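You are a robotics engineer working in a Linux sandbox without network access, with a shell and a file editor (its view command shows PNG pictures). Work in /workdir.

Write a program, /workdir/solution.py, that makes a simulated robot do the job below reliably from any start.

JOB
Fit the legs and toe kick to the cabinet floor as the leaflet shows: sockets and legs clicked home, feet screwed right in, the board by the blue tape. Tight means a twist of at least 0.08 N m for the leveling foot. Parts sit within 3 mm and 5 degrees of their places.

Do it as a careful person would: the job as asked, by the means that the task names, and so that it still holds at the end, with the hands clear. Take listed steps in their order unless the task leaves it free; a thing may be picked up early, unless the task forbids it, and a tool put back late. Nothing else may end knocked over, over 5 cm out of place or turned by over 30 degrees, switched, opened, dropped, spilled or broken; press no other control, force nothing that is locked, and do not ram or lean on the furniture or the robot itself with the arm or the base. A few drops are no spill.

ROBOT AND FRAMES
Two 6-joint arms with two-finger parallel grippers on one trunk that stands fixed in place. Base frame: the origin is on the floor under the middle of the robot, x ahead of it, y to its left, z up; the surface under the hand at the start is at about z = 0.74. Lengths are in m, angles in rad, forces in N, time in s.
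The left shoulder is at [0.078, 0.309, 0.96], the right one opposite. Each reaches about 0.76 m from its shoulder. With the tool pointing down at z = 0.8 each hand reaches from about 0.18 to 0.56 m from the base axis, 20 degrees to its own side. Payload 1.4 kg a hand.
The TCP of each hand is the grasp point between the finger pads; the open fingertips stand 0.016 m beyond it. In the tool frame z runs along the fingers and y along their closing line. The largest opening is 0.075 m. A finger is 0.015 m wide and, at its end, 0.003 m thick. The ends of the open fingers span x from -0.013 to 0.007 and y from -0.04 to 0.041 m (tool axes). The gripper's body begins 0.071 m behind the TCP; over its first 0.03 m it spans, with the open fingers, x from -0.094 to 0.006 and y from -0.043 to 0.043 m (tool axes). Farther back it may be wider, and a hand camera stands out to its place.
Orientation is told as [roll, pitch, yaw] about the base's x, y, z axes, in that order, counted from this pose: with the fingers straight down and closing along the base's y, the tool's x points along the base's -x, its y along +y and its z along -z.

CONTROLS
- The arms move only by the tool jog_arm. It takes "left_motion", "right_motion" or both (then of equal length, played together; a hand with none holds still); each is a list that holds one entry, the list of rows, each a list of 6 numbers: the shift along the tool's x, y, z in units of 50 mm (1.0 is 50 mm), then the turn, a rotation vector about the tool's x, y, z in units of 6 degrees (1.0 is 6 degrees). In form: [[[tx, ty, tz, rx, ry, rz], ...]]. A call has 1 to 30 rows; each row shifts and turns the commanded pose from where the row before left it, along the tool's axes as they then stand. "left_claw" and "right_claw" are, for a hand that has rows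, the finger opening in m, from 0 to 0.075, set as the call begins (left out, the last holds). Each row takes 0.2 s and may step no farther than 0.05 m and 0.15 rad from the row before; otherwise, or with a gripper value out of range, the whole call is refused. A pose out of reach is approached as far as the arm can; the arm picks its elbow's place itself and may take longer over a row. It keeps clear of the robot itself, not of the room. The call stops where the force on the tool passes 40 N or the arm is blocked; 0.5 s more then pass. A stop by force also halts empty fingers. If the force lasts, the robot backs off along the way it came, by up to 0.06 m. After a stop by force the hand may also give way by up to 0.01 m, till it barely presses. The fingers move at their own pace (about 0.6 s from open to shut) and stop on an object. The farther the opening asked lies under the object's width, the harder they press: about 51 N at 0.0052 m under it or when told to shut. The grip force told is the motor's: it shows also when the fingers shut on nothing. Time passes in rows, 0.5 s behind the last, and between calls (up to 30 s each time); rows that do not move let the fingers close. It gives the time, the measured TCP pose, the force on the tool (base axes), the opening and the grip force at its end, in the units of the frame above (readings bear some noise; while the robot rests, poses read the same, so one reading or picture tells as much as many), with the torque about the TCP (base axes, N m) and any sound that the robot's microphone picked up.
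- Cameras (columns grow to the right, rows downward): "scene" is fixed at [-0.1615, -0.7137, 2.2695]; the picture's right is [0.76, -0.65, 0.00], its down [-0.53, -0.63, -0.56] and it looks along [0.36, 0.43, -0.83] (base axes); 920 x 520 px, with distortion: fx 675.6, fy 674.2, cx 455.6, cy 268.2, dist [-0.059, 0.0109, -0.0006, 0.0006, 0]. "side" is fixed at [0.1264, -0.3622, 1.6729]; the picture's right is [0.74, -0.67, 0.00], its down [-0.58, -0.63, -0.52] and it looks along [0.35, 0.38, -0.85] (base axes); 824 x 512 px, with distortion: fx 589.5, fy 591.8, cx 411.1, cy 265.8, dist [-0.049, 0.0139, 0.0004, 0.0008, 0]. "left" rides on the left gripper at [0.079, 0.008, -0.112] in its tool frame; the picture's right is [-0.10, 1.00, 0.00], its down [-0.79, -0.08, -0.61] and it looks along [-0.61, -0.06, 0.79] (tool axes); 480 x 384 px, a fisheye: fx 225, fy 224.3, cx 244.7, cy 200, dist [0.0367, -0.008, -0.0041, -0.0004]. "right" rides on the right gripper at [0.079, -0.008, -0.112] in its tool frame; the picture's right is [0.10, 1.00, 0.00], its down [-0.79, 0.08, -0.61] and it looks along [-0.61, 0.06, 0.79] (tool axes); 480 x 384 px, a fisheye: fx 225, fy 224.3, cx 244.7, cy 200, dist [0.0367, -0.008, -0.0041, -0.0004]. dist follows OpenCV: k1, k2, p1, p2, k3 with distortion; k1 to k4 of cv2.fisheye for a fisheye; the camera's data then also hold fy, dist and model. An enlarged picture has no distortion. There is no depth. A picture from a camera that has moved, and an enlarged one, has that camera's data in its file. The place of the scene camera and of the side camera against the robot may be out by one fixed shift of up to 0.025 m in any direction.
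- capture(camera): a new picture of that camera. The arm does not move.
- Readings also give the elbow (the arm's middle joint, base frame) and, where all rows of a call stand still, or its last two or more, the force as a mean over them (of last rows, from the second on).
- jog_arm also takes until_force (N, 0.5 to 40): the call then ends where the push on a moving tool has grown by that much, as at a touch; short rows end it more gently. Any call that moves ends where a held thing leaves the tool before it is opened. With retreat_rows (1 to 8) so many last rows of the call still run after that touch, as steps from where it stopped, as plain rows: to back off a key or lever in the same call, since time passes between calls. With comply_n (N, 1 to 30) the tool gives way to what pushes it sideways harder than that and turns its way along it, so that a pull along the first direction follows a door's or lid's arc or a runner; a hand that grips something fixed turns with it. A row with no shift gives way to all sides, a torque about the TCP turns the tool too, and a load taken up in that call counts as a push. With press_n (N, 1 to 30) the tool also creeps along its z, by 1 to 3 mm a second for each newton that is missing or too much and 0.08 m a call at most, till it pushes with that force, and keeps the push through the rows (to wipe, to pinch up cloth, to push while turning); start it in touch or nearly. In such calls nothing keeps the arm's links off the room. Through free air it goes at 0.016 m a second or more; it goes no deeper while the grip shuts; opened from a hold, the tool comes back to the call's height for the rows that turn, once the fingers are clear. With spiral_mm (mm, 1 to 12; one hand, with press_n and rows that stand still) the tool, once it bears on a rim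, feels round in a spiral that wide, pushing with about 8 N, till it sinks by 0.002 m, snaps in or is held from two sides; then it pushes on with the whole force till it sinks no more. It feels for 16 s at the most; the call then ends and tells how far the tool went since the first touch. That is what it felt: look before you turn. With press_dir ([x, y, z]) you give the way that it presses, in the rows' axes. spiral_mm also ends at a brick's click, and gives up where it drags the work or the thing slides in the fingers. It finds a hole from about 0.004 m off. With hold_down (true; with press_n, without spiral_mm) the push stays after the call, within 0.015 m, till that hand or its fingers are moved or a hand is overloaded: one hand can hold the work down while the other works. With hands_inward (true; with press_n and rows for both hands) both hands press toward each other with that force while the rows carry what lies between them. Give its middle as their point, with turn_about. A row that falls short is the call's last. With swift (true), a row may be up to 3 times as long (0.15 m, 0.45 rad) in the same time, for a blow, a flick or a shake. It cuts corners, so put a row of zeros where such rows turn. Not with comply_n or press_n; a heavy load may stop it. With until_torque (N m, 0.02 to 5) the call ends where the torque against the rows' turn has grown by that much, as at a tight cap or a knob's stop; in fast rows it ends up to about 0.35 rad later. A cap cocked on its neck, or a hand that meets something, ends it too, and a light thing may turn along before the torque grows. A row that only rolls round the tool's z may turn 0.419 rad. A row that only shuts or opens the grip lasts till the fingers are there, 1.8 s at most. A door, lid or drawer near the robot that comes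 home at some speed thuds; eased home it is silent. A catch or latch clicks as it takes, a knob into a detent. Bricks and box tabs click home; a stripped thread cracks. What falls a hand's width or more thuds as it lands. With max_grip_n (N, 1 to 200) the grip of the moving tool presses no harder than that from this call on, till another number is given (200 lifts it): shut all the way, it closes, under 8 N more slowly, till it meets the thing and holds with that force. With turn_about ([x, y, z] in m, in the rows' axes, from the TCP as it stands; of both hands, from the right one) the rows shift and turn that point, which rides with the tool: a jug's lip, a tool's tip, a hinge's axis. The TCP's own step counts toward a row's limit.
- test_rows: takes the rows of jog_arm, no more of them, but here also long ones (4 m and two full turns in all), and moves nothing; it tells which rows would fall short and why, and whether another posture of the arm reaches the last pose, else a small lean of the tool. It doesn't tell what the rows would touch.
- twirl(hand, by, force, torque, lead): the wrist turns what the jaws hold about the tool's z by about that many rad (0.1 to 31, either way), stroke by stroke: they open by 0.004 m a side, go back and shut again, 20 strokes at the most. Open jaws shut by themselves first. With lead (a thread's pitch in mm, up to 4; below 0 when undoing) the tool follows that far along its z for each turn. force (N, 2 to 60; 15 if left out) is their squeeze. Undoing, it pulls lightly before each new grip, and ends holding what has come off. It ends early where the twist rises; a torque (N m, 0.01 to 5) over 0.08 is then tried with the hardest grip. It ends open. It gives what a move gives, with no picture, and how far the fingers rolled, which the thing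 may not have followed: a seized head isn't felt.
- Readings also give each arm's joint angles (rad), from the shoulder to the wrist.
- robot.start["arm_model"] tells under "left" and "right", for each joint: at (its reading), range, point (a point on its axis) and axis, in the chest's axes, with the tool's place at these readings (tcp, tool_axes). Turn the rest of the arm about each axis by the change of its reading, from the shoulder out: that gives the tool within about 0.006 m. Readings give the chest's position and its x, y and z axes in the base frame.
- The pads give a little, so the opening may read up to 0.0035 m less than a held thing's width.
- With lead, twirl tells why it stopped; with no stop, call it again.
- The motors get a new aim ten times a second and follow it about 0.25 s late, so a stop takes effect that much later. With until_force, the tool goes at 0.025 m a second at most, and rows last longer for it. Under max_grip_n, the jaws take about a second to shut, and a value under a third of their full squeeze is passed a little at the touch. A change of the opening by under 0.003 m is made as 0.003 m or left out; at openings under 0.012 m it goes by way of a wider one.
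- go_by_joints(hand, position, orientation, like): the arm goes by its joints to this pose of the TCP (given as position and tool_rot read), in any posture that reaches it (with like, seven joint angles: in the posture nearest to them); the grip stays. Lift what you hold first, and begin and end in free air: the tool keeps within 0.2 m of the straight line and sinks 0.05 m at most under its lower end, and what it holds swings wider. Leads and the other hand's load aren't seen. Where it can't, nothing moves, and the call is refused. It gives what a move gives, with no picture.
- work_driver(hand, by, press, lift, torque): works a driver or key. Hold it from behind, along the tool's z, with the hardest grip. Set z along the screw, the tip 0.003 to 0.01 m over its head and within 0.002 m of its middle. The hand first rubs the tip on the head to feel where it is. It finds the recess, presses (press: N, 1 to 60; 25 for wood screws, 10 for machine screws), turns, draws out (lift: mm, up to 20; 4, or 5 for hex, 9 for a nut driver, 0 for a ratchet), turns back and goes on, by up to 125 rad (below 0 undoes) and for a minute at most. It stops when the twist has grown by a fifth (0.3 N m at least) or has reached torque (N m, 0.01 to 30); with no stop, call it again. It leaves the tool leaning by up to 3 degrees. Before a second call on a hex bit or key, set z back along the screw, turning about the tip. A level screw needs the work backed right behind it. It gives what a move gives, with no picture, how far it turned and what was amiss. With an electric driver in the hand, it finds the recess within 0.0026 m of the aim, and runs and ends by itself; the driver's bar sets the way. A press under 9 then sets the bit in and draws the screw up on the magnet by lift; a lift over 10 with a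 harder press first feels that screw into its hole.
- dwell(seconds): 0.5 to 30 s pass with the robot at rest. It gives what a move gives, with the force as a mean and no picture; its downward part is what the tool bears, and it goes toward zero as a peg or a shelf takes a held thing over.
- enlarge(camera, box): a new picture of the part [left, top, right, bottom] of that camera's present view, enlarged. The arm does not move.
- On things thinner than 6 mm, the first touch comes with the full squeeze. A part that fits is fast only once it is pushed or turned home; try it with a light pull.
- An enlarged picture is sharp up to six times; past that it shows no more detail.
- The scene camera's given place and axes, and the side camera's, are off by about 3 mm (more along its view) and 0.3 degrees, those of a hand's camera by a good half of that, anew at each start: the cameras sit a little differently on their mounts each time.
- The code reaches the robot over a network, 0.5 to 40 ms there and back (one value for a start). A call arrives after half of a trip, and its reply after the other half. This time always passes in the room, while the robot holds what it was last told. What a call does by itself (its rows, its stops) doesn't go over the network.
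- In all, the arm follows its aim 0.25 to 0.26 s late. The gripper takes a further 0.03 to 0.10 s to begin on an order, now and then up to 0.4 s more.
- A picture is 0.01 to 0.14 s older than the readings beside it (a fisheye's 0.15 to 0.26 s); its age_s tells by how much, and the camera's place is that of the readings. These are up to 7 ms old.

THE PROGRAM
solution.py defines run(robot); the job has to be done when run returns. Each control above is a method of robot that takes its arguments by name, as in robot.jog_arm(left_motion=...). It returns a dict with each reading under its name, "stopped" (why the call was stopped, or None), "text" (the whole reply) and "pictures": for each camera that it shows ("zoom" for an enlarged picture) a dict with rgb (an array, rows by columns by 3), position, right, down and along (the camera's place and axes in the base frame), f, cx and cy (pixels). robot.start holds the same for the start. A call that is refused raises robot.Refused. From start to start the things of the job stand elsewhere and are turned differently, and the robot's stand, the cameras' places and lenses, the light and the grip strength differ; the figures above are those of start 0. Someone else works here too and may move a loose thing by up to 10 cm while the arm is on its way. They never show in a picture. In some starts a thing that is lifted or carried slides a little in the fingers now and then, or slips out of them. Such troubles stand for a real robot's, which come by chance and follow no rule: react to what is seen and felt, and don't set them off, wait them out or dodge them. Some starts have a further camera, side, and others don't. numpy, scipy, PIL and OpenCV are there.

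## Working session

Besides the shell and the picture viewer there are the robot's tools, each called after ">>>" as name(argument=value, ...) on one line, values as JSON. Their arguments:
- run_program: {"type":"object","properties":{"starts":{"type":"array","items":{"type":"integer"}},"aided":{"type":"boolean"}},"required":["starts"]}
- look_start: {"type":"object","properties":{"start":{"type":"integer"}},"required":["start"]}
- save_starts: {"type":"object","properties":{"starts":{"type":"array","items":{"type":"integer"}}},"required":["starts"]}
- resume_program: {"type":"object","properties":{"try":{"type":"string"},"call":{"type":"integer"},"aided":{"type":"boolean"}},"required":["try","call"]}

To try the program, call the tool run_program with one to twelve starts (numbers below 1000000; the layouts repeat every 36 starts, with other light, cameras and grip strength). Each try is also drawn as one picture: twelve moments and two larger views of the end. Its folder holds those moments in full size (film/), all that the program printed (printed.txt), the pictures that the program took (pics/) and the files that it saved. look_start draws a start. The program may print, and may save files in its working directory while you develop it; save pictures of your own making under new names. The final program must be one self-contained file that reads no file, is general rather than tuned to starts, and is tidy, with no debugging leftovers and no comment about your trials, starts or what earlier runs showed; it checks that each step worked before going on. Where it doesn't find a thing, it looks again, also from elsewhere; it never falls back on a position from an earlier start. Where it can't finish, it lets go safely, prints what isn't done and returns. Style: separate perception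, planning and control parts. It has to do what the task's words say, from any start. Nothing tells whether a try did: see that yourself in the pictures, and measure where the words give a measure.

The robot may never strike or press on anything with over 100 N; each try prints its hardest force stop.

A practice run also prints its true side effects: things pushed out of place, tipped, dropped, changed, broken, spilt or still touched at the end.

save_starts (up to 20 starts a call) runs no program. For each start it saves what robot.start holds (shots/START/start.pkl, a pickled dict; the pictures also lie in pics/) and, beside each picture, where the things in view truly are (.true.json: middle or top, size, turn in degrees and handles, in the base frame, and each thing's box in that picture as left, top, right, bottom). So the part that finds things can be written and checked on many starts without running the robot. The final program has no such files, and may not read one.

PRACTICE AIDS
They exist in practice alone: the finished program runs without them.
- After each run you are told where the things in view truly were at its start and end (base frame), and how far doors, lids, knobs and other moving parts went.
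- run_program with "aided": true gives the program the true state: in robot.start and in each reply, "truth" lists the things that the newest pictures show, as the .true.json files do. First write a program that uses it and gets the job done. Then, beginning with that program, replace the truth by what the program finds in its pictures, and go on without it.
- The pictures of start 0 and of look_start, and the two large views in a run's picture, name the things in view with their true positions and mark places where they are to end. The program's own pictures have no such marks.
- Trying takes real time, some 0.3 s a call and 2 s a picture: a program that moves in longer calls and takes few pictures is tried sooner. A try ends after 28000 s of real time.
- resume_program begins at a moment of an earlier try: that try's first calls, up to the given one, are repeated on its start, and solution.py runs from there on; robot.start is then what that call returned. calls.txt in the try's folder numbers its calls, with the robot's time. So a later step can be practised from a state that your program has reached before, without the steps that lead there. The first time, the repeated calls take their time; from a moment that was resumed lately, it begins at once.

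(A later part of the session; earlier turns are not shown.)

```bash
cd /workdir; cat src/d_act.py src/g_job.py
```

```text
# ======================================================================================
# Control
# ======================================================================================


class Arm:
    """Moves one arm and reads its senses. aim is the pose that its motors were last told."""

    def __init__(self, robot, side):
        self.robot, self.side, self.linkage = robot, side, Linkage(side)
        self.load, self.clicks, self.pops, self.stalls = None, 0, 0, 0
        self.note(robot.start)
        self.aim, self.lag, self.bend = self.read_pose, np.zeros(6), np.zeros(6)
        picture = robot.capture(camera=side)["pictures"][side]
        self.mount = inverse(self.read_pose) @ picture_pose(picture)
        self.lens = View(picture, self.linkage, self.mount, self.width)

    def call(self, control, **arguments):
        try:
            return getattr(self.robot, control)(**arguments)
        except self.robot.Refused as refusal:
            raise Setback(f"the robot refused a call ({refusal})") from refusal

    def note(self, reply):
        def reading(name):
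            return reply.get(f"{self.side}_{name}")

        self.read_pose = shift(*reading("position"))
        self.read_pose[:3, :3] = Rotation.from_euler("xyz", reading("tool_rot")).as_matrix() @ FINGERS_DOWN[:3, :3]
        self.force, self.torque = np.array(reading("mean force") or reading("force")), np.array(reading("wrist_torque"))
        self.width, self.joints = reading("width"), self.linkage.backward(self.read_pose)
        snaps, pops = (str(reply.get("heard")).count(sound) for sound in ("snap", "pop"))
        self.clicks, self.pops = self.clicks + snaps - pops, self.pops + pops

    @property
    def pose(self):
        return self.linkage.true_pose(self.joints - self.bend)

    def play(self, poses, claw=None, rest=2, **options):
        """Send the motors' aim through these poses, a row each. Returns why it stopped early, if it did."""
        corners = [self.aim, *map(self.linkage.within_reach, poses)]
        poses = [pose for start, end in zip(corners, corners[1:]) for pose in between(start, end, 45 * MM, 0.145)] or [self.aim]
        poses += poses[-1:] * rest
        if claw is not None:
            options[f"{self.side}_claw"] = float(np.clip(claw, 0, WIDEST))
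        for first in range(0, len(poses), 30):
            chunk = np.array(poses[first:first + 30])
            steps = inverse(np.concatenate([self.aim[None], chunk[:-1]])) @ chunk
            rows = np.c_[place_of(steps) / (50 * MM), rotation_vector(steps) / (6 * DEG)].round(6)
            reply = self.call("jog_arm", **{f"{self.side}_motion": [rows.tolist()]}, **options)
            self.note(reply)
            self.aim = self.read_pose if reply["stopped"] else chunk[-1]
            if reply["stopped"]:
                return reply["stopped"]
        return None

    def glide(self, aim, step=12 * MM, **options):
        """Take the motors' aim straight to a new one."""
        return self.play(between(self.aim, aim, step, 5 * step), **options)

    def reading_at(self, pose):
        return self.linkage.forward(self.linkage.read_joints(pose))

    def steer(self, pose, step=12 * MM, dip=0.0, **options):
        """Move by as much as the tool is off the pose, whatever lies between the motors' aim and their reading.

        With a dip the tool comes down from at least that far above, so that the joints' friction has the same sense each time.
        """
        aim = moved(self.aim, twist_between(self.read_pose, self.reading_at(pose)))
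        if not dip:
            return self.glide(aim, step, **options)
        above = shift(0, 0, max(dip, self.aim[2, 3] - aim[2, 3] - 3 * MM)) @ aim
        return self.play(between(self.aim, above, step, 5 * step) + between(above, aim, step, 5 * step), **options)

    def tare(self):
        """Take note of the motors' lag while the tool touches nothing. A great one means that the robot has given up the aim."""
        if np.linalg.norm(place_of(self.aim) - place_of(self.read_pose)) > 10 * MM:
            self.aim = self.read_pose
        self.lag = twist_between(self.read_pose, self.aim)

    def bear(self, poses, pushes, point, lags, **options):
        """Lead the hand through poses while it pushes with a point of its tool frame.

        The aim leads by as much as the joints give; the push is cut down where the wrist has no room for that.
        """
        aims, linkage = [], self.linkage
        for pose, push, lag in zip(poses, pushes, lags):
            joints = linkage.read_joints(pose)
            torques = linkage.torques(joints, push, point)
            torques *= np.clip((linkage.room(joints, torques) / (linkage.MOTOR_GIVE * np.abs(torques) + 1e-9))[3:].min(), 0, 1)
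            self.bend = linkage.LINK_GIVE * torques
            aims.append(moved(linkage.forward(joints + linkage.MOTOR_GIVE * torques + self.bend), lag))
        return self.play(between(self.aim, aims[0], (3 + np.linalg.norm(pushes[0]) / 5) * MM, 4 * DEG) + aims[1:], **options)

    def relax(self):
        """Take the push off whatever the hand bears on."""
        for _ in range(2):
            aim, self.bend = moved(self.linkage.forward(self.joints - self.bend), self.lag), np.zeros(6)
            self.glide(aim, step=8 * MM, rest=0)

    def grip(self, force=200):
        self.play([], claw=0.0, rest=4, max_grip_n=force)

    def holds(self, width):
        return -4.5 * MM < self.width - width < 3 * MM

    def body(self):
        """The arm as things that may stand in the other camera's way."""
        links = link_balls(self.linkage, self.joints)[0]
        return [Thing(HAND, self.pose)] + [Thing(LINK, shift(*centre)) for centre in links]

    def travel(self, way, gaps, claw=None):
        """Follow a row of joint angles, slowly where the gaps are small. Returns whether the tool got to its end."""
        self.tare()
        poses = self.linkage.forward(way)
        twists = twist_between(poses[:-1], poses[1:])
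        lengths = np.maximum(np.linalg.norm(twists[:, :3], axis=1), 0.25 * np.linalg.norm(twists[:, 3:], axis=1))
        rows = np.r_[0, np.cumsum(lengths / np.clip(0.8 * np.minimum(gaps[:-1], gaps[1:]), 8 * MM, 30 * MM))]
        marks = np.linspace(0, rows[-1], 2 + int(rows[-1]))[1:]
        poses = self.linkage.forward(np.stack([np.interp(marks, rows, angles) for angles in way.T], -1))
        stopped = self.play(poses, claw)
        self.stalls = 0 if np.linalg.norm(place_of(poses[-1]) - place_of(self.read_pose)) < 15 * MM else self.stalls + 1
        if stopped:
            raise Setback(f"the {self.side} arm did not get through ({stopped})")
        return not self.stalls

    def unwind(self, joints):
        """Go by the joints to a posture, for an arm that no longer follows its rows."""
        pose, self.stalls = self.linkage.forward(joints), 0
        angles = Rotation.from_matrix((pose @ inverse(FINGERS_DOWN))[:3, :3]).as_euler("xyz")
        self.note(self.call("go_by_joints", hand=self.side, position=place_of(pose).tolist(), orientation=angles.tolist(),
                            like=np.insert(joints, 2, 0).tolist()))
        self.aim = self.read_pose

    def view(self, point=None, radius=0.0):
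        """The whole picture of the hand's camera, or an enlarged one round a point."""
        if point is None:
            return View(self.call("capture", camera=self.side)["pictures"][self.side], self.linkage, self.mount, self.width)
        local = apply(inverse(self.linkage.camera_pose(self.joints, self.mount)), point)
        half = np.clip(radius * self.lens.focal[0] / np.linalg.norm(local), 30, 150)
        middle = np.clip(self.lens.pixels_of(local), half, self.lens.size - half)
        box = [int(round(side)) for side in (*(middle - half), *(middle + half))]
        return View(self.call("enlarge", camera=self.side, box=box)["pictures"]["zoom"], self.linkage, self.mount, self.width)


class Plunge:
    """A hand's straight way down from where it is. It pushes with a point that is given in its tool frame."""

    def __init__(self, arm, point, down=-UP):
        arm.tare()
        self.arm, self.point, self.down, self.start = arm, point, down, arm.pose

    @property
    def depth(self):
        return (apply(self.arm.pose, self.point) - apply(self.start, self.point)) @ self.down

    def go(self, depth, force=0.0, asides=np.zeros((1, 3)), **options):
        """Go to a depth and push on from there; shifts to the side come with the push that it takes to slide."""
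        poses = shift(*(depth * self.down + asides).T) @ self.start
        return self.arm.bear(poses, force * (self.down + asides / (6 * MM)), self.point, [self.arm.lag] * len(poses), **options)

    def press(self, force, done=lambda: False):
        """Raise the push step by step, to that force or until it is done."""
        for push in np.minimum(np.arange(5, force + 10, 5), force):
            if done() or self.go(self.depth, push):
                return

    def wiggle(self, force, radius):
        """Circle under a push, so that a part that bears on a rim or is wedged finds its way in."""
        share = np.linspace(0, 1, 22)[:, None]
        asides = radius * np.sin(np.pi * share) ** 0.7 * np.c_[np.cos(5 * np.pi * share), np.sin(5 * np.pi * share), 0 * share]
        self.go(self.depth, force, asides)
        self.go(self.depth, force)


class Nudge:
    """A hand's small and exact moves with a load, which allow for the sag and the friction of each joint."""

    TRIALS = np.array([0.5, 0.6, 0.8, 1.6, 1.6, 1.6]) * DEG * np.array(list(itertools.product((-1, 1), repeat=6)))

    def __init__(self, arm):
        """Learn both from a move of all joints to and fro in free air, in the senses that swing the load least."""
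        linkage, corners = arm.linkage, apply(arm.load.seat, arm.load.thing.shape.corners)
        middle, lags = linkage.backward(arm.aim), []
        swings = apply(linkage.forward(middle + self.TRIALS), corners) - apply(arm.aim, corners)
        trial = self.TRIALS[np.linalg.norm(swings, axis=2).max(1).argmin()]
        for sense in (1, -1, 0):
            arm.glide(linkage.forward(middle + sense * trial), step=3 * MM, rest=3)
            lags.append(linkage.backward(arm.aim) - arm.joints)
        self.arm, self.sag, self.friction = arm, (lags[0] + lags[1]) / 2, np.abs(lags[0] - lags[1]) / 2

    def to(self, goal, push=np.zeros(3)):
        """Bring the load to a pose, where it is to push so with its origin."""
        arm, linkage = self.arm, self.arm.linkage
        joints = linkage.read_joints(goal @ inverse(arm.load.seat))
        torques = linkage.torques(joints, push, place_of(arm.load.seat))
        arm.bend = linkage.LINK_GIVE * torques
        senses = np.clip((joints + arm.bend - arm.joints) / (0.03 * DEG), -1, 1)
        arm.glide(linkage.forward(joints + self.sag + self.friction * senses + linkage.MOTOR_GIVE * torques + arm.bend), step=3 * MM)

    def rest(self, push=np.zeros(3)):
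        """Leave the hand where it is with just that push, and with no strain that its joints' friction would not hold."""
        arm, linkage = self.arm, self.arm.linkage
        torques, arm.bend = linkage.torques(arm.joints, push, place_of(arm.load.seat)), np.zeros(6)
        arm.glide(linkage.forward(arm.joints + self.sag + linkage.MOTOR_GIVE * torques), step=3 * MM)


class Crank:
    """A hand's clockwise swing round the axis of a foot's home, which is true to its camera's view at a few angles."""

    def __init__(self, arm, home, grasp, sweep, height):
        arm.tare()
        self.arm, self.home, self.grasp, self.sweep = arm, home, grasp, sweep
        self.point = apply(inverse(grasp), FOOT_GRIP * UP)
        self.angle, self.height, self.push, self.twists = 0.0, height, 0.0, [0.05]
        self.marks = np.linspace(0, sweep, 2 + int(sweep / (45 * DEG)))
        self.lags = np.tile(arm.lag, (len(self.marks), 1))

    def tool(self, home, angle, height):
        return home @ shift(0, 0, height) @ turn("z", -angle) @ self.grasp

    def swing(self, angle, height=None, **options):
        """Swing to an angle, and to the grasp on a foot that stands that high over its home."""
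        count, height = 2 + int(abs(angle - self.angle) / (8 * DEG)), self.height if height is None else height
        angles, heights = np.linspace((self.angle, self.height), (angle, height), count).T
        lags = np.stack([np.interp(angles, self.marks, column) for column in self.lags.T], -1)
        self.angle, self.height = angle, height
        if self.arm.bear(self.tool(self.home, angles, heights), [-self.push * UP] * count, self.point, lags, **options):
            raise Setback("the hand was stopped while it turned a foot")

    def miss(self, home):
        """The twist by which the hand is off its place round a home that its camera shows there."""
        return twist_between(self.arm.read_pose, self.arm.reading_at(self.tool(home, self.angle, self.height)))

    def rehearse(self, see_home):
        """Swing with open fingers, and learn at each mark how the aim must differ from the plan."""
        for gain, index in itertools.product((1.0, 0.5), np.roll(range(len(self.marks)), -1)):
            self.swing(self.marks[index])
            self.lags[slice(index, None) if index and gain == 1 else index] += gain * self.miss(see_home())

    def stroke(self, steps, push):
        """Grip the foot, turn it by each of the steps under a push, let go and swing back. Notes the twist after each step."""
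        first = self.angle
        self.arm.grip(12 + 1.5 * push)
        if not self.arm.holds(FOOT_WIDTH):
            raise Setback("the fingers missed the foot")
        self.push = push
        for step in steps:
            self.swing(self.angle + step, max(self.height - step * THREAD_PITCH / (2 * np.pi), 0), rest=0)
            self.twists.append(self.arm.torque[2])
        self.push = 0.0
        self.swing(self.angle - Linkage.MOTOR_GIVE[5] * max(self.twists[-1] - 0.08, 0), rest=0)
        self.swing(self.angle, claw=opening_for(FOOT_WIDTH), rest=2)
        self.swing(first)

    @property
    def added_twist(self):
        """By how much the twist has lately stood over that of the free run."""
        return np.mean(self.twists[-2:]) - np.percentile(self.twists, 30)


# ======================================================================================
# The job
# ======================================================================================


class Job:
    """Takes the leaflet's steps in their order, and goes on after a setback."""

    TRIES = 8

    def __init__(self, robot):
        self.world = World()
        self.arms = [Arm(robot, side) for side in ("left", "right")]
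        self.planner = Planner(self.world, self.arms)
        self.scout = Scout(self.world, self.arms, self.planner)
        self.fitter = Fitter(self.world, self.planner, self.scout)

    @property
    def holder(self):
        return next((arm for arm in self.arms if arm.load), None)

    # ---------------------------------------------------------------- the steps

    def prepare(self, attempt):
        self.scout.learn_arms()
        self.scout.survey()

    def make_room(self, attempt):
        """Draw the panel nearer where its far side is at the end of the arms' reach."""
        pull = None if attempt else self.planner.panel_pull()
        if pull:
            self.fitter.pull_panel(*pull)

    def bring(self, shape, hole, attempt):
        """Make one move toward having a part of that shape in its place."""
        if self.world.last_seen is not None or not self.world.at_hand(shape):
            self.scout.look_into(shape, hole)
            self.scout.find_missing()
        for thing in self.world.at_hand(shape):
            self.scout.learn_ends(thing)
        things = [thing for thing in self.world.at_hand(shape) if thing.ends_known]
        if not things:
            raise Setback(f"no {shape.name} is at hand")
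        self.world.move_panel(level(self.world.panel.pose, PANEL_Z))
        home = self.world.home(shape, hole)
        in_place = [thing for thing in things if np.linalg.norm((thing.middle - place_of(home))[:2]) < 30 * MM]
        on_panel = [thing for thing in things if self.world.support(thing.middle) == PANEL_Z]
        moves = (self.planner.next_move(choice, home, attempt) for choice in (in_place, on_panel, things) if choice)
        move = next(filter(None, moves), None)
        if move is None:
            self.fitter.rake(*self.planner.rake(things))
        elif move.final and shape in CLICKING and attempt % 3 < 2 and move.thing.sunk_into(home):
            self.fitter.press_again(move, hole)
        else:
            self.fitter.take(move)
            if move.final:
                self.fitter.insert(move.arm, hole, 1.2 if attempt or shape is FOOT else 0.5)
            else:
                self.fitter.set_down(move.arm, move.goal)

    def fit(self, shape, hole, attempt):
        for _ in range(8):
            if (shape, hole) not in self.world.fitted:
                self.bring(shape, hole, attempt)
        if (shape, hole) not in self.world.fitted:
            raise Setback(f"no {shape.name} could be brought to its place")
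        if shape is FOOT:
            self.fitter.screw(hole)

    def fit_board(self, attempt):
        """Take the board and put it in; one that is in hand from an earlier try is taken anew only now and then."""
        if attempt % 4 == 3 and self.holder:
            self.fitter.put_aside(self.holder)
        if not self.holder:
            move, pinch = self.planner.board_move(self.scout.find_board(), self.world.home(BOARD, None))
            self.fitter.take_board(move, pinch, 18 + 12 * attempt)
        self.fitter.insert_board(self.holder)

    # ---------------------------------------------------------------- their order

    def undone(self):
        """The parts that are not yet home, in the leaflet's order; within one kind, the far places come first."""
        def reach(hole):
            return min(np.linalg.norm(place_of(self.world.home(BOARD, hole)) - arm.linkage.base) for arm in self.arms)

        return [(shape, hole) for shape, holes in PLACES.items()
                for hole in (sorted(holes, key=reach, reverse=True) if self.world.panel else holes)
                if (shape, hole) not in self.world.fitted or shape is FOOT and hole not in self.world.screwed]

    def recover(self):
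        """Free the hands after a setback, and find again what has gone astray."""
        for arm in self.arms:
            if arm.load and not arm.holds(arm.load.width):
                self.world.last_seen, arm.load = place_of(arm.pose), None
            self.fitter.back_off(arm)
            if arm.stalls > 2 and not arm.load:
                arm.unwind(PARKED)
        if self.world.panel:
            self.scout.check_panel()
        for arm in self.arms:
            if arm.load and arm.load.thing.shape is not BOARD:
                self.fitter.put_aside(arm)

    def persist(self, step, *args):
        """Try a step until it works; returns whether it did."""
        for attempt in range(self.TRIES):
            try:
                if attempt:
                    self.recover()
                step(*args, attempt)
                return True
            except (Setback, ValueError) as setback:
                print(f"Setback: {setback}.")
        return False

    def work(self):
        for _ in range(2 * len(self.undone())):
            if any(arm.pops for arm in self.arms):
                self.persist(lambda attempt: self.scout.check_clicked())
            if not self.undone():
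                return
            shape, hole = self.undone()[0]
            if not (self.persist(self.fit_board) if shape is BOARD else self.persist(self.fit, shape, hole)):
                return

    def withdraw(self, attempt):
        """Bring the hands clear of the work, after setting down what they hold."""
        for arm in self.arms:
            if arm.load:
                self.fitter.back_off(arm)
                self.fitter.put_aside(arm)
            self.fitter.back_off(arm)
            self.scout.park(arm)

    def give_up(self):
        for arm in self.arms:
            with suppress(Setback):
                if arm.load:
                    self.fitter.lower_and_let_go(arm)
                self.fitter.back_off(arm)

    def report(self):
        for shape, hole in self.undone():
            print(f"Not done: the {shape.name}" + (f" at the {hole} hole." if hole else "."))
        if not self.undone():
            print("Done: the sockets, clips, legs, feet and the board are fitted.")


def run(robot):
    job = Job(robot)
    if job.persist(job.prepare) and job.persist(job.make_room):
        job.work()
    if not job.persist(job.withdraw):
        job.give_up()
    job.report()
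```

```bash
cd /workdir; cat src/e_job.py
```

```text
class Scout:
    """Moves the arms through free air and keeps the world model true with their cameras."""

    # Spots to look at, in the panel's frame, and the kinds of part that are laid out there.
    PART_SPOTS = [((-0.33, -0.04), (SOCKET, LEG)), ((-0.33, 0.18), (SOCKET, LEG)), ((0.35, -0.04), (FOOT, CLIP)), ((0.35, 0.18), (FOOT, CLIP))]
    # Looks that show an arm's errors: place along the panel, distance, and bearing, slant and roll in degrees.
    TRIAL_LOOKS = [(0.05, 0.42, 0, 30, 0), (0.1, 0.33, 35, 25, -35), (0.1, 0.33, -35, 25, 35), (0.12, 0.3, 0, 55, 0),
                   (0.1, 0.3, 20, 10, 70), (0.1, 0.3, -20, 10, -70), (0.14, 0.26, 0, 15, 0), (0.24, 0.3, 0, 35, 0)]

    def __init__(self, world, arms, planner):
        self.world, self.arms, self.planner = world, arms, planner

    def park(self, arm):
        if np.abs(arm.joints - PARKED).max() > 0.1:
            arm.travel(*self.planner.route(arm, PARKED, arm.width))

    def go(self, arm, joints, claw=None, alone=True, exact=True):
        """Bring an arm to these joint angles, or near them; the other one first gets out of the way."""
        if self.world.panel:
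            self.world.move_panel(level(self.world.panel.pose, PANEL_Z))
        for other in self.arms:
            if alone and other is not arm and not other.load:
                self.park(other)
        if not arm.travel(*self.planner.route(arm, joints, max(arm.width, claw or 0)), claw) and exact:
            raise Setback(f"the {arm.side} arm fell short of its goal")

    def look_at(self, point, distance, arms=None, alone=True, **wishes):
        """Bring the best placed free hand's camera to bear on a point; returns the arm and its view, or None twice."""
        choices = [(*self.planner.viewpoint(arm, point, distance, alone=alone, **wishes), arm) for arm in arms or self.arms if not arm.load]
        _, joints, arm = min(choices, key=lambda choice: choice[0])
        if joints is None:
            return None, None
        self.go(arm, joints, WIDEST, alone, exact=False)
        return arm, arm.view()

    def post_watcher(self, arm, point, distance, slant, hiders=()):
        """Have the other hand's camera look along the panel at a point where this arm works; returns that other arm."""
        watcher = next(other for other in self.arms if other is not arm)
        outward = point - watcher.linkage.base
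        along = self.world.panel.pose[:3, 0] * np.sign(self.world.panel.pose[:3, 0] @ (arm.linkage.base - watcher.linkage.base))
        hiders = [*hiders, *arm.body()] + [thing for thing in self.world.things() if thing.shape in (BOARD, LEAFLET, FOOT)]
        bearing = np.clip(wrap(np.arctan2(along[1], along[0]) - np.arctan2(outward[1], outward[0])), -60 * DEG, 60 * DEG)
        if not self.look_at(point, distance, [watcher], False, bearing=bearing, slant=slant, hiders=hiders)[1]:
            raise Setback(f"the {watcher.side} hand finds no place from which to watch")
        return watcher

    def on_panel(self, x, y, z=0.0):
        return apply(self.world.panel.pose, np.array([x, y, z]))

    # ---------------------------------------------------------------- the panel

    def find_panel(self):
        """Look over the table until the panel shows; returns the view and the sighting."""
        for slant, spot, arm in itertools.product((25, 40), [(0.42, 0.15), (0.42, -0.05), (0.42, 0.35)], self.arms):
            view = None if arm.load else self.look_at(np.r_[spot, PANEL_Z], 0.5, [arm], slant=slant * DEG)[1]
            if view:
                sightings = [locate(view, PANEL, guess, camera_doubt(view, place_of(guess), 15, 3) + doubt(8, 1.5))
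                             for guess in guess_panel(view)]
                best = max(sightings, key=lambda sighting: sighting.match * sighting.in_view)
                if best.good(0.6 if self.world.fitted else 0.7, 0.45):
                    return view, best
        raise Setback("the cabinet floor is not to be seen")

    def learn_arms(self):
        """Find the panel, and learn from looks at it where each hand truly is."""
        looks = [self.find_panel()]
        panel = self.world.panel = Thing(PANEL, calibrate(looks[0][1].pose, looks))
        self.guard_leaflet(panel.pose @ shift(0, 0.16, 0))
        for arm in sorted(self.arms, key=lambda arm: arm.linkage is not looks[0][0].linkage):
            side = np.sign(apply(inverse(panel.pose), arm.linkage.base)[0])
            for along, distance, *angles in self.TRIAL_LOOKS:
                wishes = dict(zip(("bearing", "slant", "roll"), np.array(angles) * DEG))
                view = self.look_at(self.on_panel(side * along, 0), distance, [arm], **wishes)[1]
                if view:
                    known = sum(seen.linkage is arm.linkage for seen, _ in looks)
                    unsure = camera_doubt(view, place_of(panel.pose), *((18, 4), (12, 2.5), (7, 1.5))[min(known, 2)])
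                    sighting = locate(view, PANEL, panel.pose, unsure)
                    if sighting.good(0.7, 0.3):
                        looks.append((view, sighting))
                        panel.pose = calibrate(panel.pose, looks)
            if sum(view.linkage is arm.linkage for view, _ in looks) < 3:
                raise Setback(f"the {arm.side} hand has too poor a view of the cabinet floor")

    def check_panel(self):
        """Look whether the panel has been moved, with the hands kept high."""
        with self.world.hands_over(0.12):
            arm, view = self.look_at(place_of(self.world.panel.pose), 0.42)
            if not view or not self.match_panel(arm, view):
                self.world.move_panel(self.find_panel()[1].pose)

    def in_the_way(self, arm, without=()):
        """The things that may hide something from an arm's camera."""
        for other in self.arms:
            if other.load:
                other.load.thing.pose = other.pose @ other.load.seat
        things = self.world.things() + [other.load.thing for other in self.arms if other.load]
        things += [part for other in self.arms if other is not arm for part in other.body()]
        return [thing for thing in things if thing not in without and thing.shape not in (PANEL, RACK, LEAFLET)]

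    def match_panel(self, arm, view):
        """Set the panel, with all that is fitted to it, where this view shows it; returns the sighting, or None."""
        guess, others = self.world.panel.pose, self.in_the_way(arm)
        for slide in (3, 14):
            unsure = camera_doubt(view, place_of(guess), 4, 0.8) + doubt((slide, slide, 0.1), (0.1, 0.1, slide / 4))
            sighting = locate(view, PANEL, guess, unsure, others)
            if sighting.good(0.62, 0.08):
                self.world.move_panel(sighting.pose)
                return sighting
        return None

    def sight_panel(self, arm, view):
        sighting = self.match_panel(arm, view)
        if not sighting:
            raise Setback("the cabinet floor is not where it was")
        return sighting

    # ---------------------------------------------------------------- the board and the leaflet

    def guard_leaflet(self, board_pose):
        """Keep the hands out of all the room behind the board in which the leaflet may stand."""
        self.world.fixtures = [thing for thing in self.world.fixtures if thing.shape is not LEAFLET] + [
            Thing(LEAFLET, level(board_pose, TABLE_Z) @ shift(x, 0.045, 0) @ LEAFLET_LEAN) for x in (-0.1, 0.1)]

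    def find_board(self):
        """Look for the board behind the panel, and else on it. It is measured against the panel."""
        self.world.loose = [thing for thing in self.world.loose if thing.shape is not BOARD]
        for distance, slant in ((0.42, 35), (0.5, 50), (0.35, 20)):
            arm, view = self.look_at(self.on_panel(0, 0.17), distance, slant=slant * DEG)
            if view and self.match_panel(arm, view):
                panel, others = self.world.panel.pose, self.in_the_way(arm)
                spots = itertools.product((0, -0.08, 0.08), (0.2, 0.16, 0.25, 0.3))
                guesses = [panel @ shift(x, y, TABLE_Z - PANEL_Z) for x, y in spots]
                for guess in guesses + [self.world.home(BOARD, None), panel] * bool(self.world.fitted):
                    sighting = locate(view, BOARD, guess, doubt((25, 18, 1), (0.7, 0.3, 5), panel), others)
                    if sighting.good(0.62, 0.25):
                        self.world.move_panel(level(panel, PANEL_Z))
                        self.world.loose.append(Thing(BOARD, self.world.panel.pose @ inverse(panel) @ sighting.pose))
                        return self.world.loose[-1]
        raise Setback("the board is not to be seen")

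    def find_leaflet(self, board):
        frame = level(board.pose, TABLE_Z)
        self.guard_leaflet(frame)
        view = self.look_at(apply(frame, np.array([0, 0.14, 0.15])), 0.55, slant=65 * DEG)[1]
        if view:
            unsure = doubt((18, 15, 2), (1.5, 0.4, 4), frame)
            best = max((locate(view, LEAFLET, frame @ shift(x, 0.06, 0) @ LEAFLET_LEAN, unsure, [board]) for x in np.arange(-0.16, 0.17, 0.04)),
                       key=lambda sighting: sighting.match * sighting.in_view ** 0.3)
            if best.good(0.55, 0.25):
                self.world.fixtures = [thing for thing in self.world.fixtures if thing.shape is not LEAFLET] + [Thing(LEAFLET, best.pose)]

    # ---------------------------------------------------------------- the small parts

    def survey(self):
        """Find everything that is laid out on the table."""
        self.world.loose = []
        self.find_leaflet(self.find_board())
        for spot, shapes in self.PART_SPOTS:
            self.look_over(self.on_panel(*spot), shapes)
        rack = find_rack(self.world.panel, self.world.at_hand(SOCKET))
        if rack is not None:
            self.world.fixtures += [Thing(RACK, rack), Thing(RACK, rack @ shift(RACK_SPAN, 0, 0))]
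        self.find_missing()
        self.world.ground = TABLE_Z

    def missing(self):
        held = [arm.load.thing.shape for arm in self.arms if arm.load]
        return [shape for shape in (SOCKET, LEG, FOOT, CLIP) if self.world.missing(shape) > held.count(shape)]

    def find_missing(self, rounds=2):
        """Look for parts that are not accounted for: where one was last seen, then everywhere, and again from other sides."""
        near, self.world.last_seen = self.world.last_seen, None
        spots = [self.on_panel(x, y) for (x, y), _ in self.PART_SPOTS] + [self.on_panel(x, y) for x in (-0.12, 0.12) for y in (-0.04, 0.18)]
        if near is not None:
            spots = [np.r_[near[:2], PANEL_Z]] + sorted(spots, key=lambda spot: np.linalg.norm(spot - near))
        with self.world.hands_over(0.08):
            for attempt, spot in itertools.product(range(rounds), spots):
                if self.missing():
                    bearing, slant = self.planner.random.uniform((-50, -10), (50, 45)) if attempt else (0, 22)
                    self.look_over(spot, self.missing(), bearing=bearing * DEG, slant=slant * DEG)

    def look_into(self, shape, hole):
        """See whether a part that was lost over its place stands in it."""
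        home, near = self.world.home(shape, hole), self.world.last_seen
        if not self.world.missing(shape) or near is not None and np.linalg.norm((near - place_of(home))[:2]) > 60 * MM:
            return
        arm, view = self.look_at(apply(home, shape.middle), 0.3, slant=45 * DEG)
        if view:
            self.sight_panel(arm, view)
            guess, others = self.world.home(shape, hole) @ shift(0, 0, 6 * MM), self.in_the_way(arm)
            zoom = arm.view(apply(guess, shape.middle), shape.radius + 30 * MM)
            sighting = locate(zoom, shape, guess, doubt((1.5, 1.5, 5), (3, 3, 12)), others)
            if sighting.good(0.7, 0.25) and has_colour(zoom, shape, sighting.pose, others):
                self.world.loose.append(Thing(shape, sighting.pose))

    def look_over(self, spot, shapes, **wishes):
        """Enlarge each blot of the right colour round a spot, and note the parts that are found."""
        arm, view = self.look_at(spot, 0.36, **wishes)
        for group in ((SOCKET, LEG), (FOOT,), (CLIP,)) if view else ():
            tried = []
            while len(tried) < 12 and set(group) & set(shapes) & set(self.missing()):
                others = self.in_the_way(arm)
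                known = others + [thing for thing in self.world.fixtures if thing.shape is LEAFLET and CLIP not in group]
                seeds = [seed for seed in blobs(view, group[0], spot, 0.25, known)
                         if self.on_table(seed) and all(np.linalg.norm(seed - old) > 18 * MM for old in tried)]
                if not seeds:
                    break
                tried.append(seeds[0])
                support = self.world.support(seeds[0])
                seed = view.on_plane(view.project(seeds[0]), support + 22 * MM)
                zoom = arm.view(seed, 0.085)
                thing = identify(zoom, group, seed, support, others)
                if thing and thing.shape in self.missing() and all(np.linalg.norm(thing.middle - other.middle) > 25 * MM for other in others):
                    self.world.loose.append(thing)
                    if not thing.ends_known:
                        tell_ends(zoom, thing, others)

    def on_table(self, point):
        x, y, _ = apply(inverse(self.world.panel.pose), point)
        return -0.56 < x < 0.62 and -0.26 < y < 0.44

    def sight(self, arm, thing, again=False):
        """Measure a loose thing anew, with less doubt if that is done again. If it is gone, strike it off."""
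        shape, others, millimetres = thing.shape, self.in_the_way(arm, [thing]), 2.0 if again else 4.0
        view = arm.view(thing.middle, shape.radius + 25 * MM)
        unsure = camera_doubt(view, thing.middle, millimetres, 0.6) + doubt((millimetres, millimetres, 0.5), (0.6, 0.6, millimetres))
        sighting = locate(view, shape, thing.pose, unsure, others)
        if sighting.match < 0.7 and (not again or sighting.match < 0.5):
            other = identify(view, [shape], thing.middle, self.world.support(thing.middle), others, sighting.match + 0.15)
            if other:
                thing.pose, thing.ends_known = other.pose, other.ends_known
                raise Setback(f"a {shape.name} lies otherwise than it seemed")
        strayed = np.linalg.norm(apply(sighting.pose, shape.middle) - thing.middle) > 12 * MM
        if not sighting.good(0.65 if strayed else 0.5, 0.1) or strayed and not has_colour(view, shape, sighting.pose, others):
            self.world.lose(thing)
            raise Setback(f"a {shape.name} is not where it was")
        thing.pose = sighting.pose
        if not thing.ends_known:
            tell_ends(view, thing, others)

    def learn_ends(self, leg):
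        """Look along a leg until it shows which of its ends is open."""
        axis = leg.pose[:3, 2]
        for aside, slant in itertools.product((0, 25, -25), (50, 35, 65)):
            if not leg.ends_known:
                arm = min(self.arms, key=lambda arm: np.linalg.norm(leg.middle - arm.linkage.base))
                bearing = wrap(2 * (np.arctan2(axis[1], axis[0]) - np.arctan2(*(leg.middle - arm.linkage.base)[1::-1]))) / 2
                if self.look_at(leg.middle, 0.26, [arm], bearing=bearing + aside * DEG, slant=slant * DEG)[1]:
                    self.sight(arm, leg)

    # ---------------------------------------------------------------- the work in hand

    def sight_load(self, arm, margin, view=None):
        """Measure how the held part sits between the fingers; returns whether the view shows it.

        It keeps its seat unless another one fits the picture better by the margin.
        """
        load, shape = arm.load, arm.load.thing.shape
        others, guess = self.in_the_way(arm, [load.thing]), arm.pose @ load.seat
        view = view or arm.view(load.thing.middle, shape.radius + 15 * MM)

        def unsure(slide):
            spin = doubt(0.1, (0.1, 0.1, 4 * slide), guess)
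            return doubt((2.5 * slide, min(1.5, 3 * slide), 2.5 * slide), (slide, 4 * slide, slide), arm.pose) + spin

        best = refine(view, shape, guess, guess, unsure(0.12 if margin else 0.6), others)
        if margin:
            best.pose = guess
        for slide, lead in ((1, margin + 0.04), (3.5, max(margin, 0.25))):
            if best.match + best.detail + lead < 1.95:
                other = locate(view, shape, guess, unsure(slide), others)
                if other.match + other.detail > max(best.match + best.detail + lead, 1.25):
                    best = other
        if best.good(0.55, 0.08):
            load.seat, load.thing.pose = inverse(arm.pose) @ best.pose, best.pose
        return best.good(0.55, 0.08)

    def sight_fitted(self, arm, view, thing, lean=1.0, rise=0.3, spin=0.1):
        """Measure a fitted part, which may lean about its hole, stand high or be turned by so many degrees and millimetres."""
        unsure = pivot_doubt((thing.middle - place_of(self.world.panel.pose)) * UP, (1, 1, rise), (lean, lean, spin)) + doubt(0.5, 0.05)
        sighting = locate(view, thing.shape, thing.pose, unsure, self.in_the_way(arm, [thing]))
        if sighting.good(0.5, 0.05):
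            thing.pose = sighting.pose
        return sighting.good(0.5, 0.05)

    def gauge(self, arm, hole, lean):
        """Measure the held part and what is to take it, which may lean by so many degrees; returns the part's home."""
        shape = arm.load.thing.shape
        panel = self.sight_panel(arm, arm.view())
        home = self.world.home(shape, hole)
        top, bottom = apply(arm.load.thing.pose, 2 * shape.middle[2] * UP), apply(home, (DEPTH[shape] - 20 * MM) * UP)
        zoom = arm.view((top + bottom) / 2, np.linalg.norm(top - bottom) / 2 + 35 * MM)
        self.sight_load(arm, 0.4, zoom)
        if shape is SOCKET:
            closer = refine(zoom, PANEL, panel.pose, panel.pose, panel.covariance, self.in_the_way(arm))
            if closer.good(0.6, 0):
                self.world.move_panel(closer.pose)
            return self.world.home(shape, hole)
        receiver = self.world.fitted[RECEIVER[shape], hole]
        receiver.pose = self.world.home(receiver.shape, hole)
        self.sight_fitted(arm, zoom, receiver, lean)
        home = home @ turn("z", CLIP_LEAD)
        return spun_like(receiver.pose @ shift(0, 0, HOME_HEIGHT[shape] - HOME_HEIGHT[receiver.shape]), home)

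    def height_of_fitted(self, arm, shape, hole, rise=3.0):
        """Measure a part in its place; returns how far it stands over its home, or None if it is not seen there."""
        thing = self.world.fitted[shape, hole]
        self.sight_panel(arm, arm.view())
        before = thing.pose
        if not self.sight_fitted(arm, arm.view(thing.middle, shape.radius + 25 * MM), thing, 1.2, rise, 3.0):
            return None
        if shape.round:
            thing.pose = spun_like(thing.pose, before)
        return apply(inverse(self.world.home(shape, hole)), thing.middle)[2] - shape.middle[2]

    def check_clicked(self):
        """After a pop, look which of the parts that were clicked in has come out."""
        for arm in self.arms:
            arm.pops = 0
        for hole in HOLES:
            shape = next((shape for shape in (LEG, SOCKET) if (shape, hole) in self.world.fitted), None)
            arm = shape and (FOOT, hole) not in self.world.fitted and self.look_at(self.world.fitted[shape, hole].middle, 0.3, slant=45 * DEG)[0]
            if arm:
                height = self.height_of_fitted(arm, shape, hole)
                if height is None or height > 2.5 * MM:
                    self.world.unfit(shape, hole)

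    def clip_turn(self, watcher, hole):
        """The clockwise angle that takes a fitted clip to its home; None if its channel is hidden."""
        self.sight_panel(watcher, watcher.view())
        clip, home = self.world.fitted[CLIP, hole], self.world.home(CLIP, hole)
        zoom = watcher.view(apply(home, CLIP.middle), 75 * MM)
        pose = find_channel(zoom, home, self.in_the_way(watcher, [clip]))
        if pose is None:
            return None
        clip.pose = pose
        self.sight_fitted(watcher, zoom, clip, lean=0.3, spin=4)
        return yaw_of(inverse(home) @ clip.pose)

    def gauge_board(self, board, eyes, unsure):
        """Measure the board against the panel with these arms' cameras; returns whether it was made out.

        The pose that the last of them sees is noted.
        """
        local, seen = inverse(self.world.panel.pose) @ board.pose, False
        for eye in eyes:
            view = eye.view(self.on_panel(0, 0.06, 0.03), 0.27) if eye is not eyes[-1] else eye.view()
            self.sight_panel(eye, view)
            sighting = locate(view, BOARD, self.world.panel.pose @ local, unsure, self.in_the_way(eye, [board]))
            if sighting.good(0.5, 0.05):
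                local, unsure, seen = inverse(self.world.panel.pose) @ sighting.pose, sighting.covariance + doubt(0.4, 0.1), True
        board.pose = self.world.panel.pose @ local
        return seen

    def gauge_left_board(self, board, eyes):
        """Measure the board that has been let go in its channels; returns the twist by which it is off its home, or None."""
        home = self.world.home(BOARD, None)
        board.pose = home @ shift(0, 0.5 * MM, 0) @ turn("x", -4 * DEG)
        if not self.gauge_board(board, eyes, pivot_doubt(BOARD.middle, (1.5, 0.8, 0.7), (4, 0.2, 0.2), home)):
            return None
        middle = shift(*BOARD.middle)
        return twist_between(middle, inverse(self.world.home(BOARD, None)) @ board.pose @ middle)

    def gauge_held_board(self, arm, watcher):
        """Measure the held board with the other hand's camera and then with the holding hand's own; returns its home."""
        load = arm.load
        self.sight_panel(arm, arm.view())
        load.thing.pose = arm.pose @ load.seat
        if not self.gauge_board(load.thing, [watcher, arm], doubt((8, 4, 5), (2, 2.5, 1), self.world.panel.pose)):
            raise Setback("the board in the hand can't be made out")
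        load.seat = inverse(arm.pose) @ load.thing.pose
        return self.world.home(BOARD, None)
```

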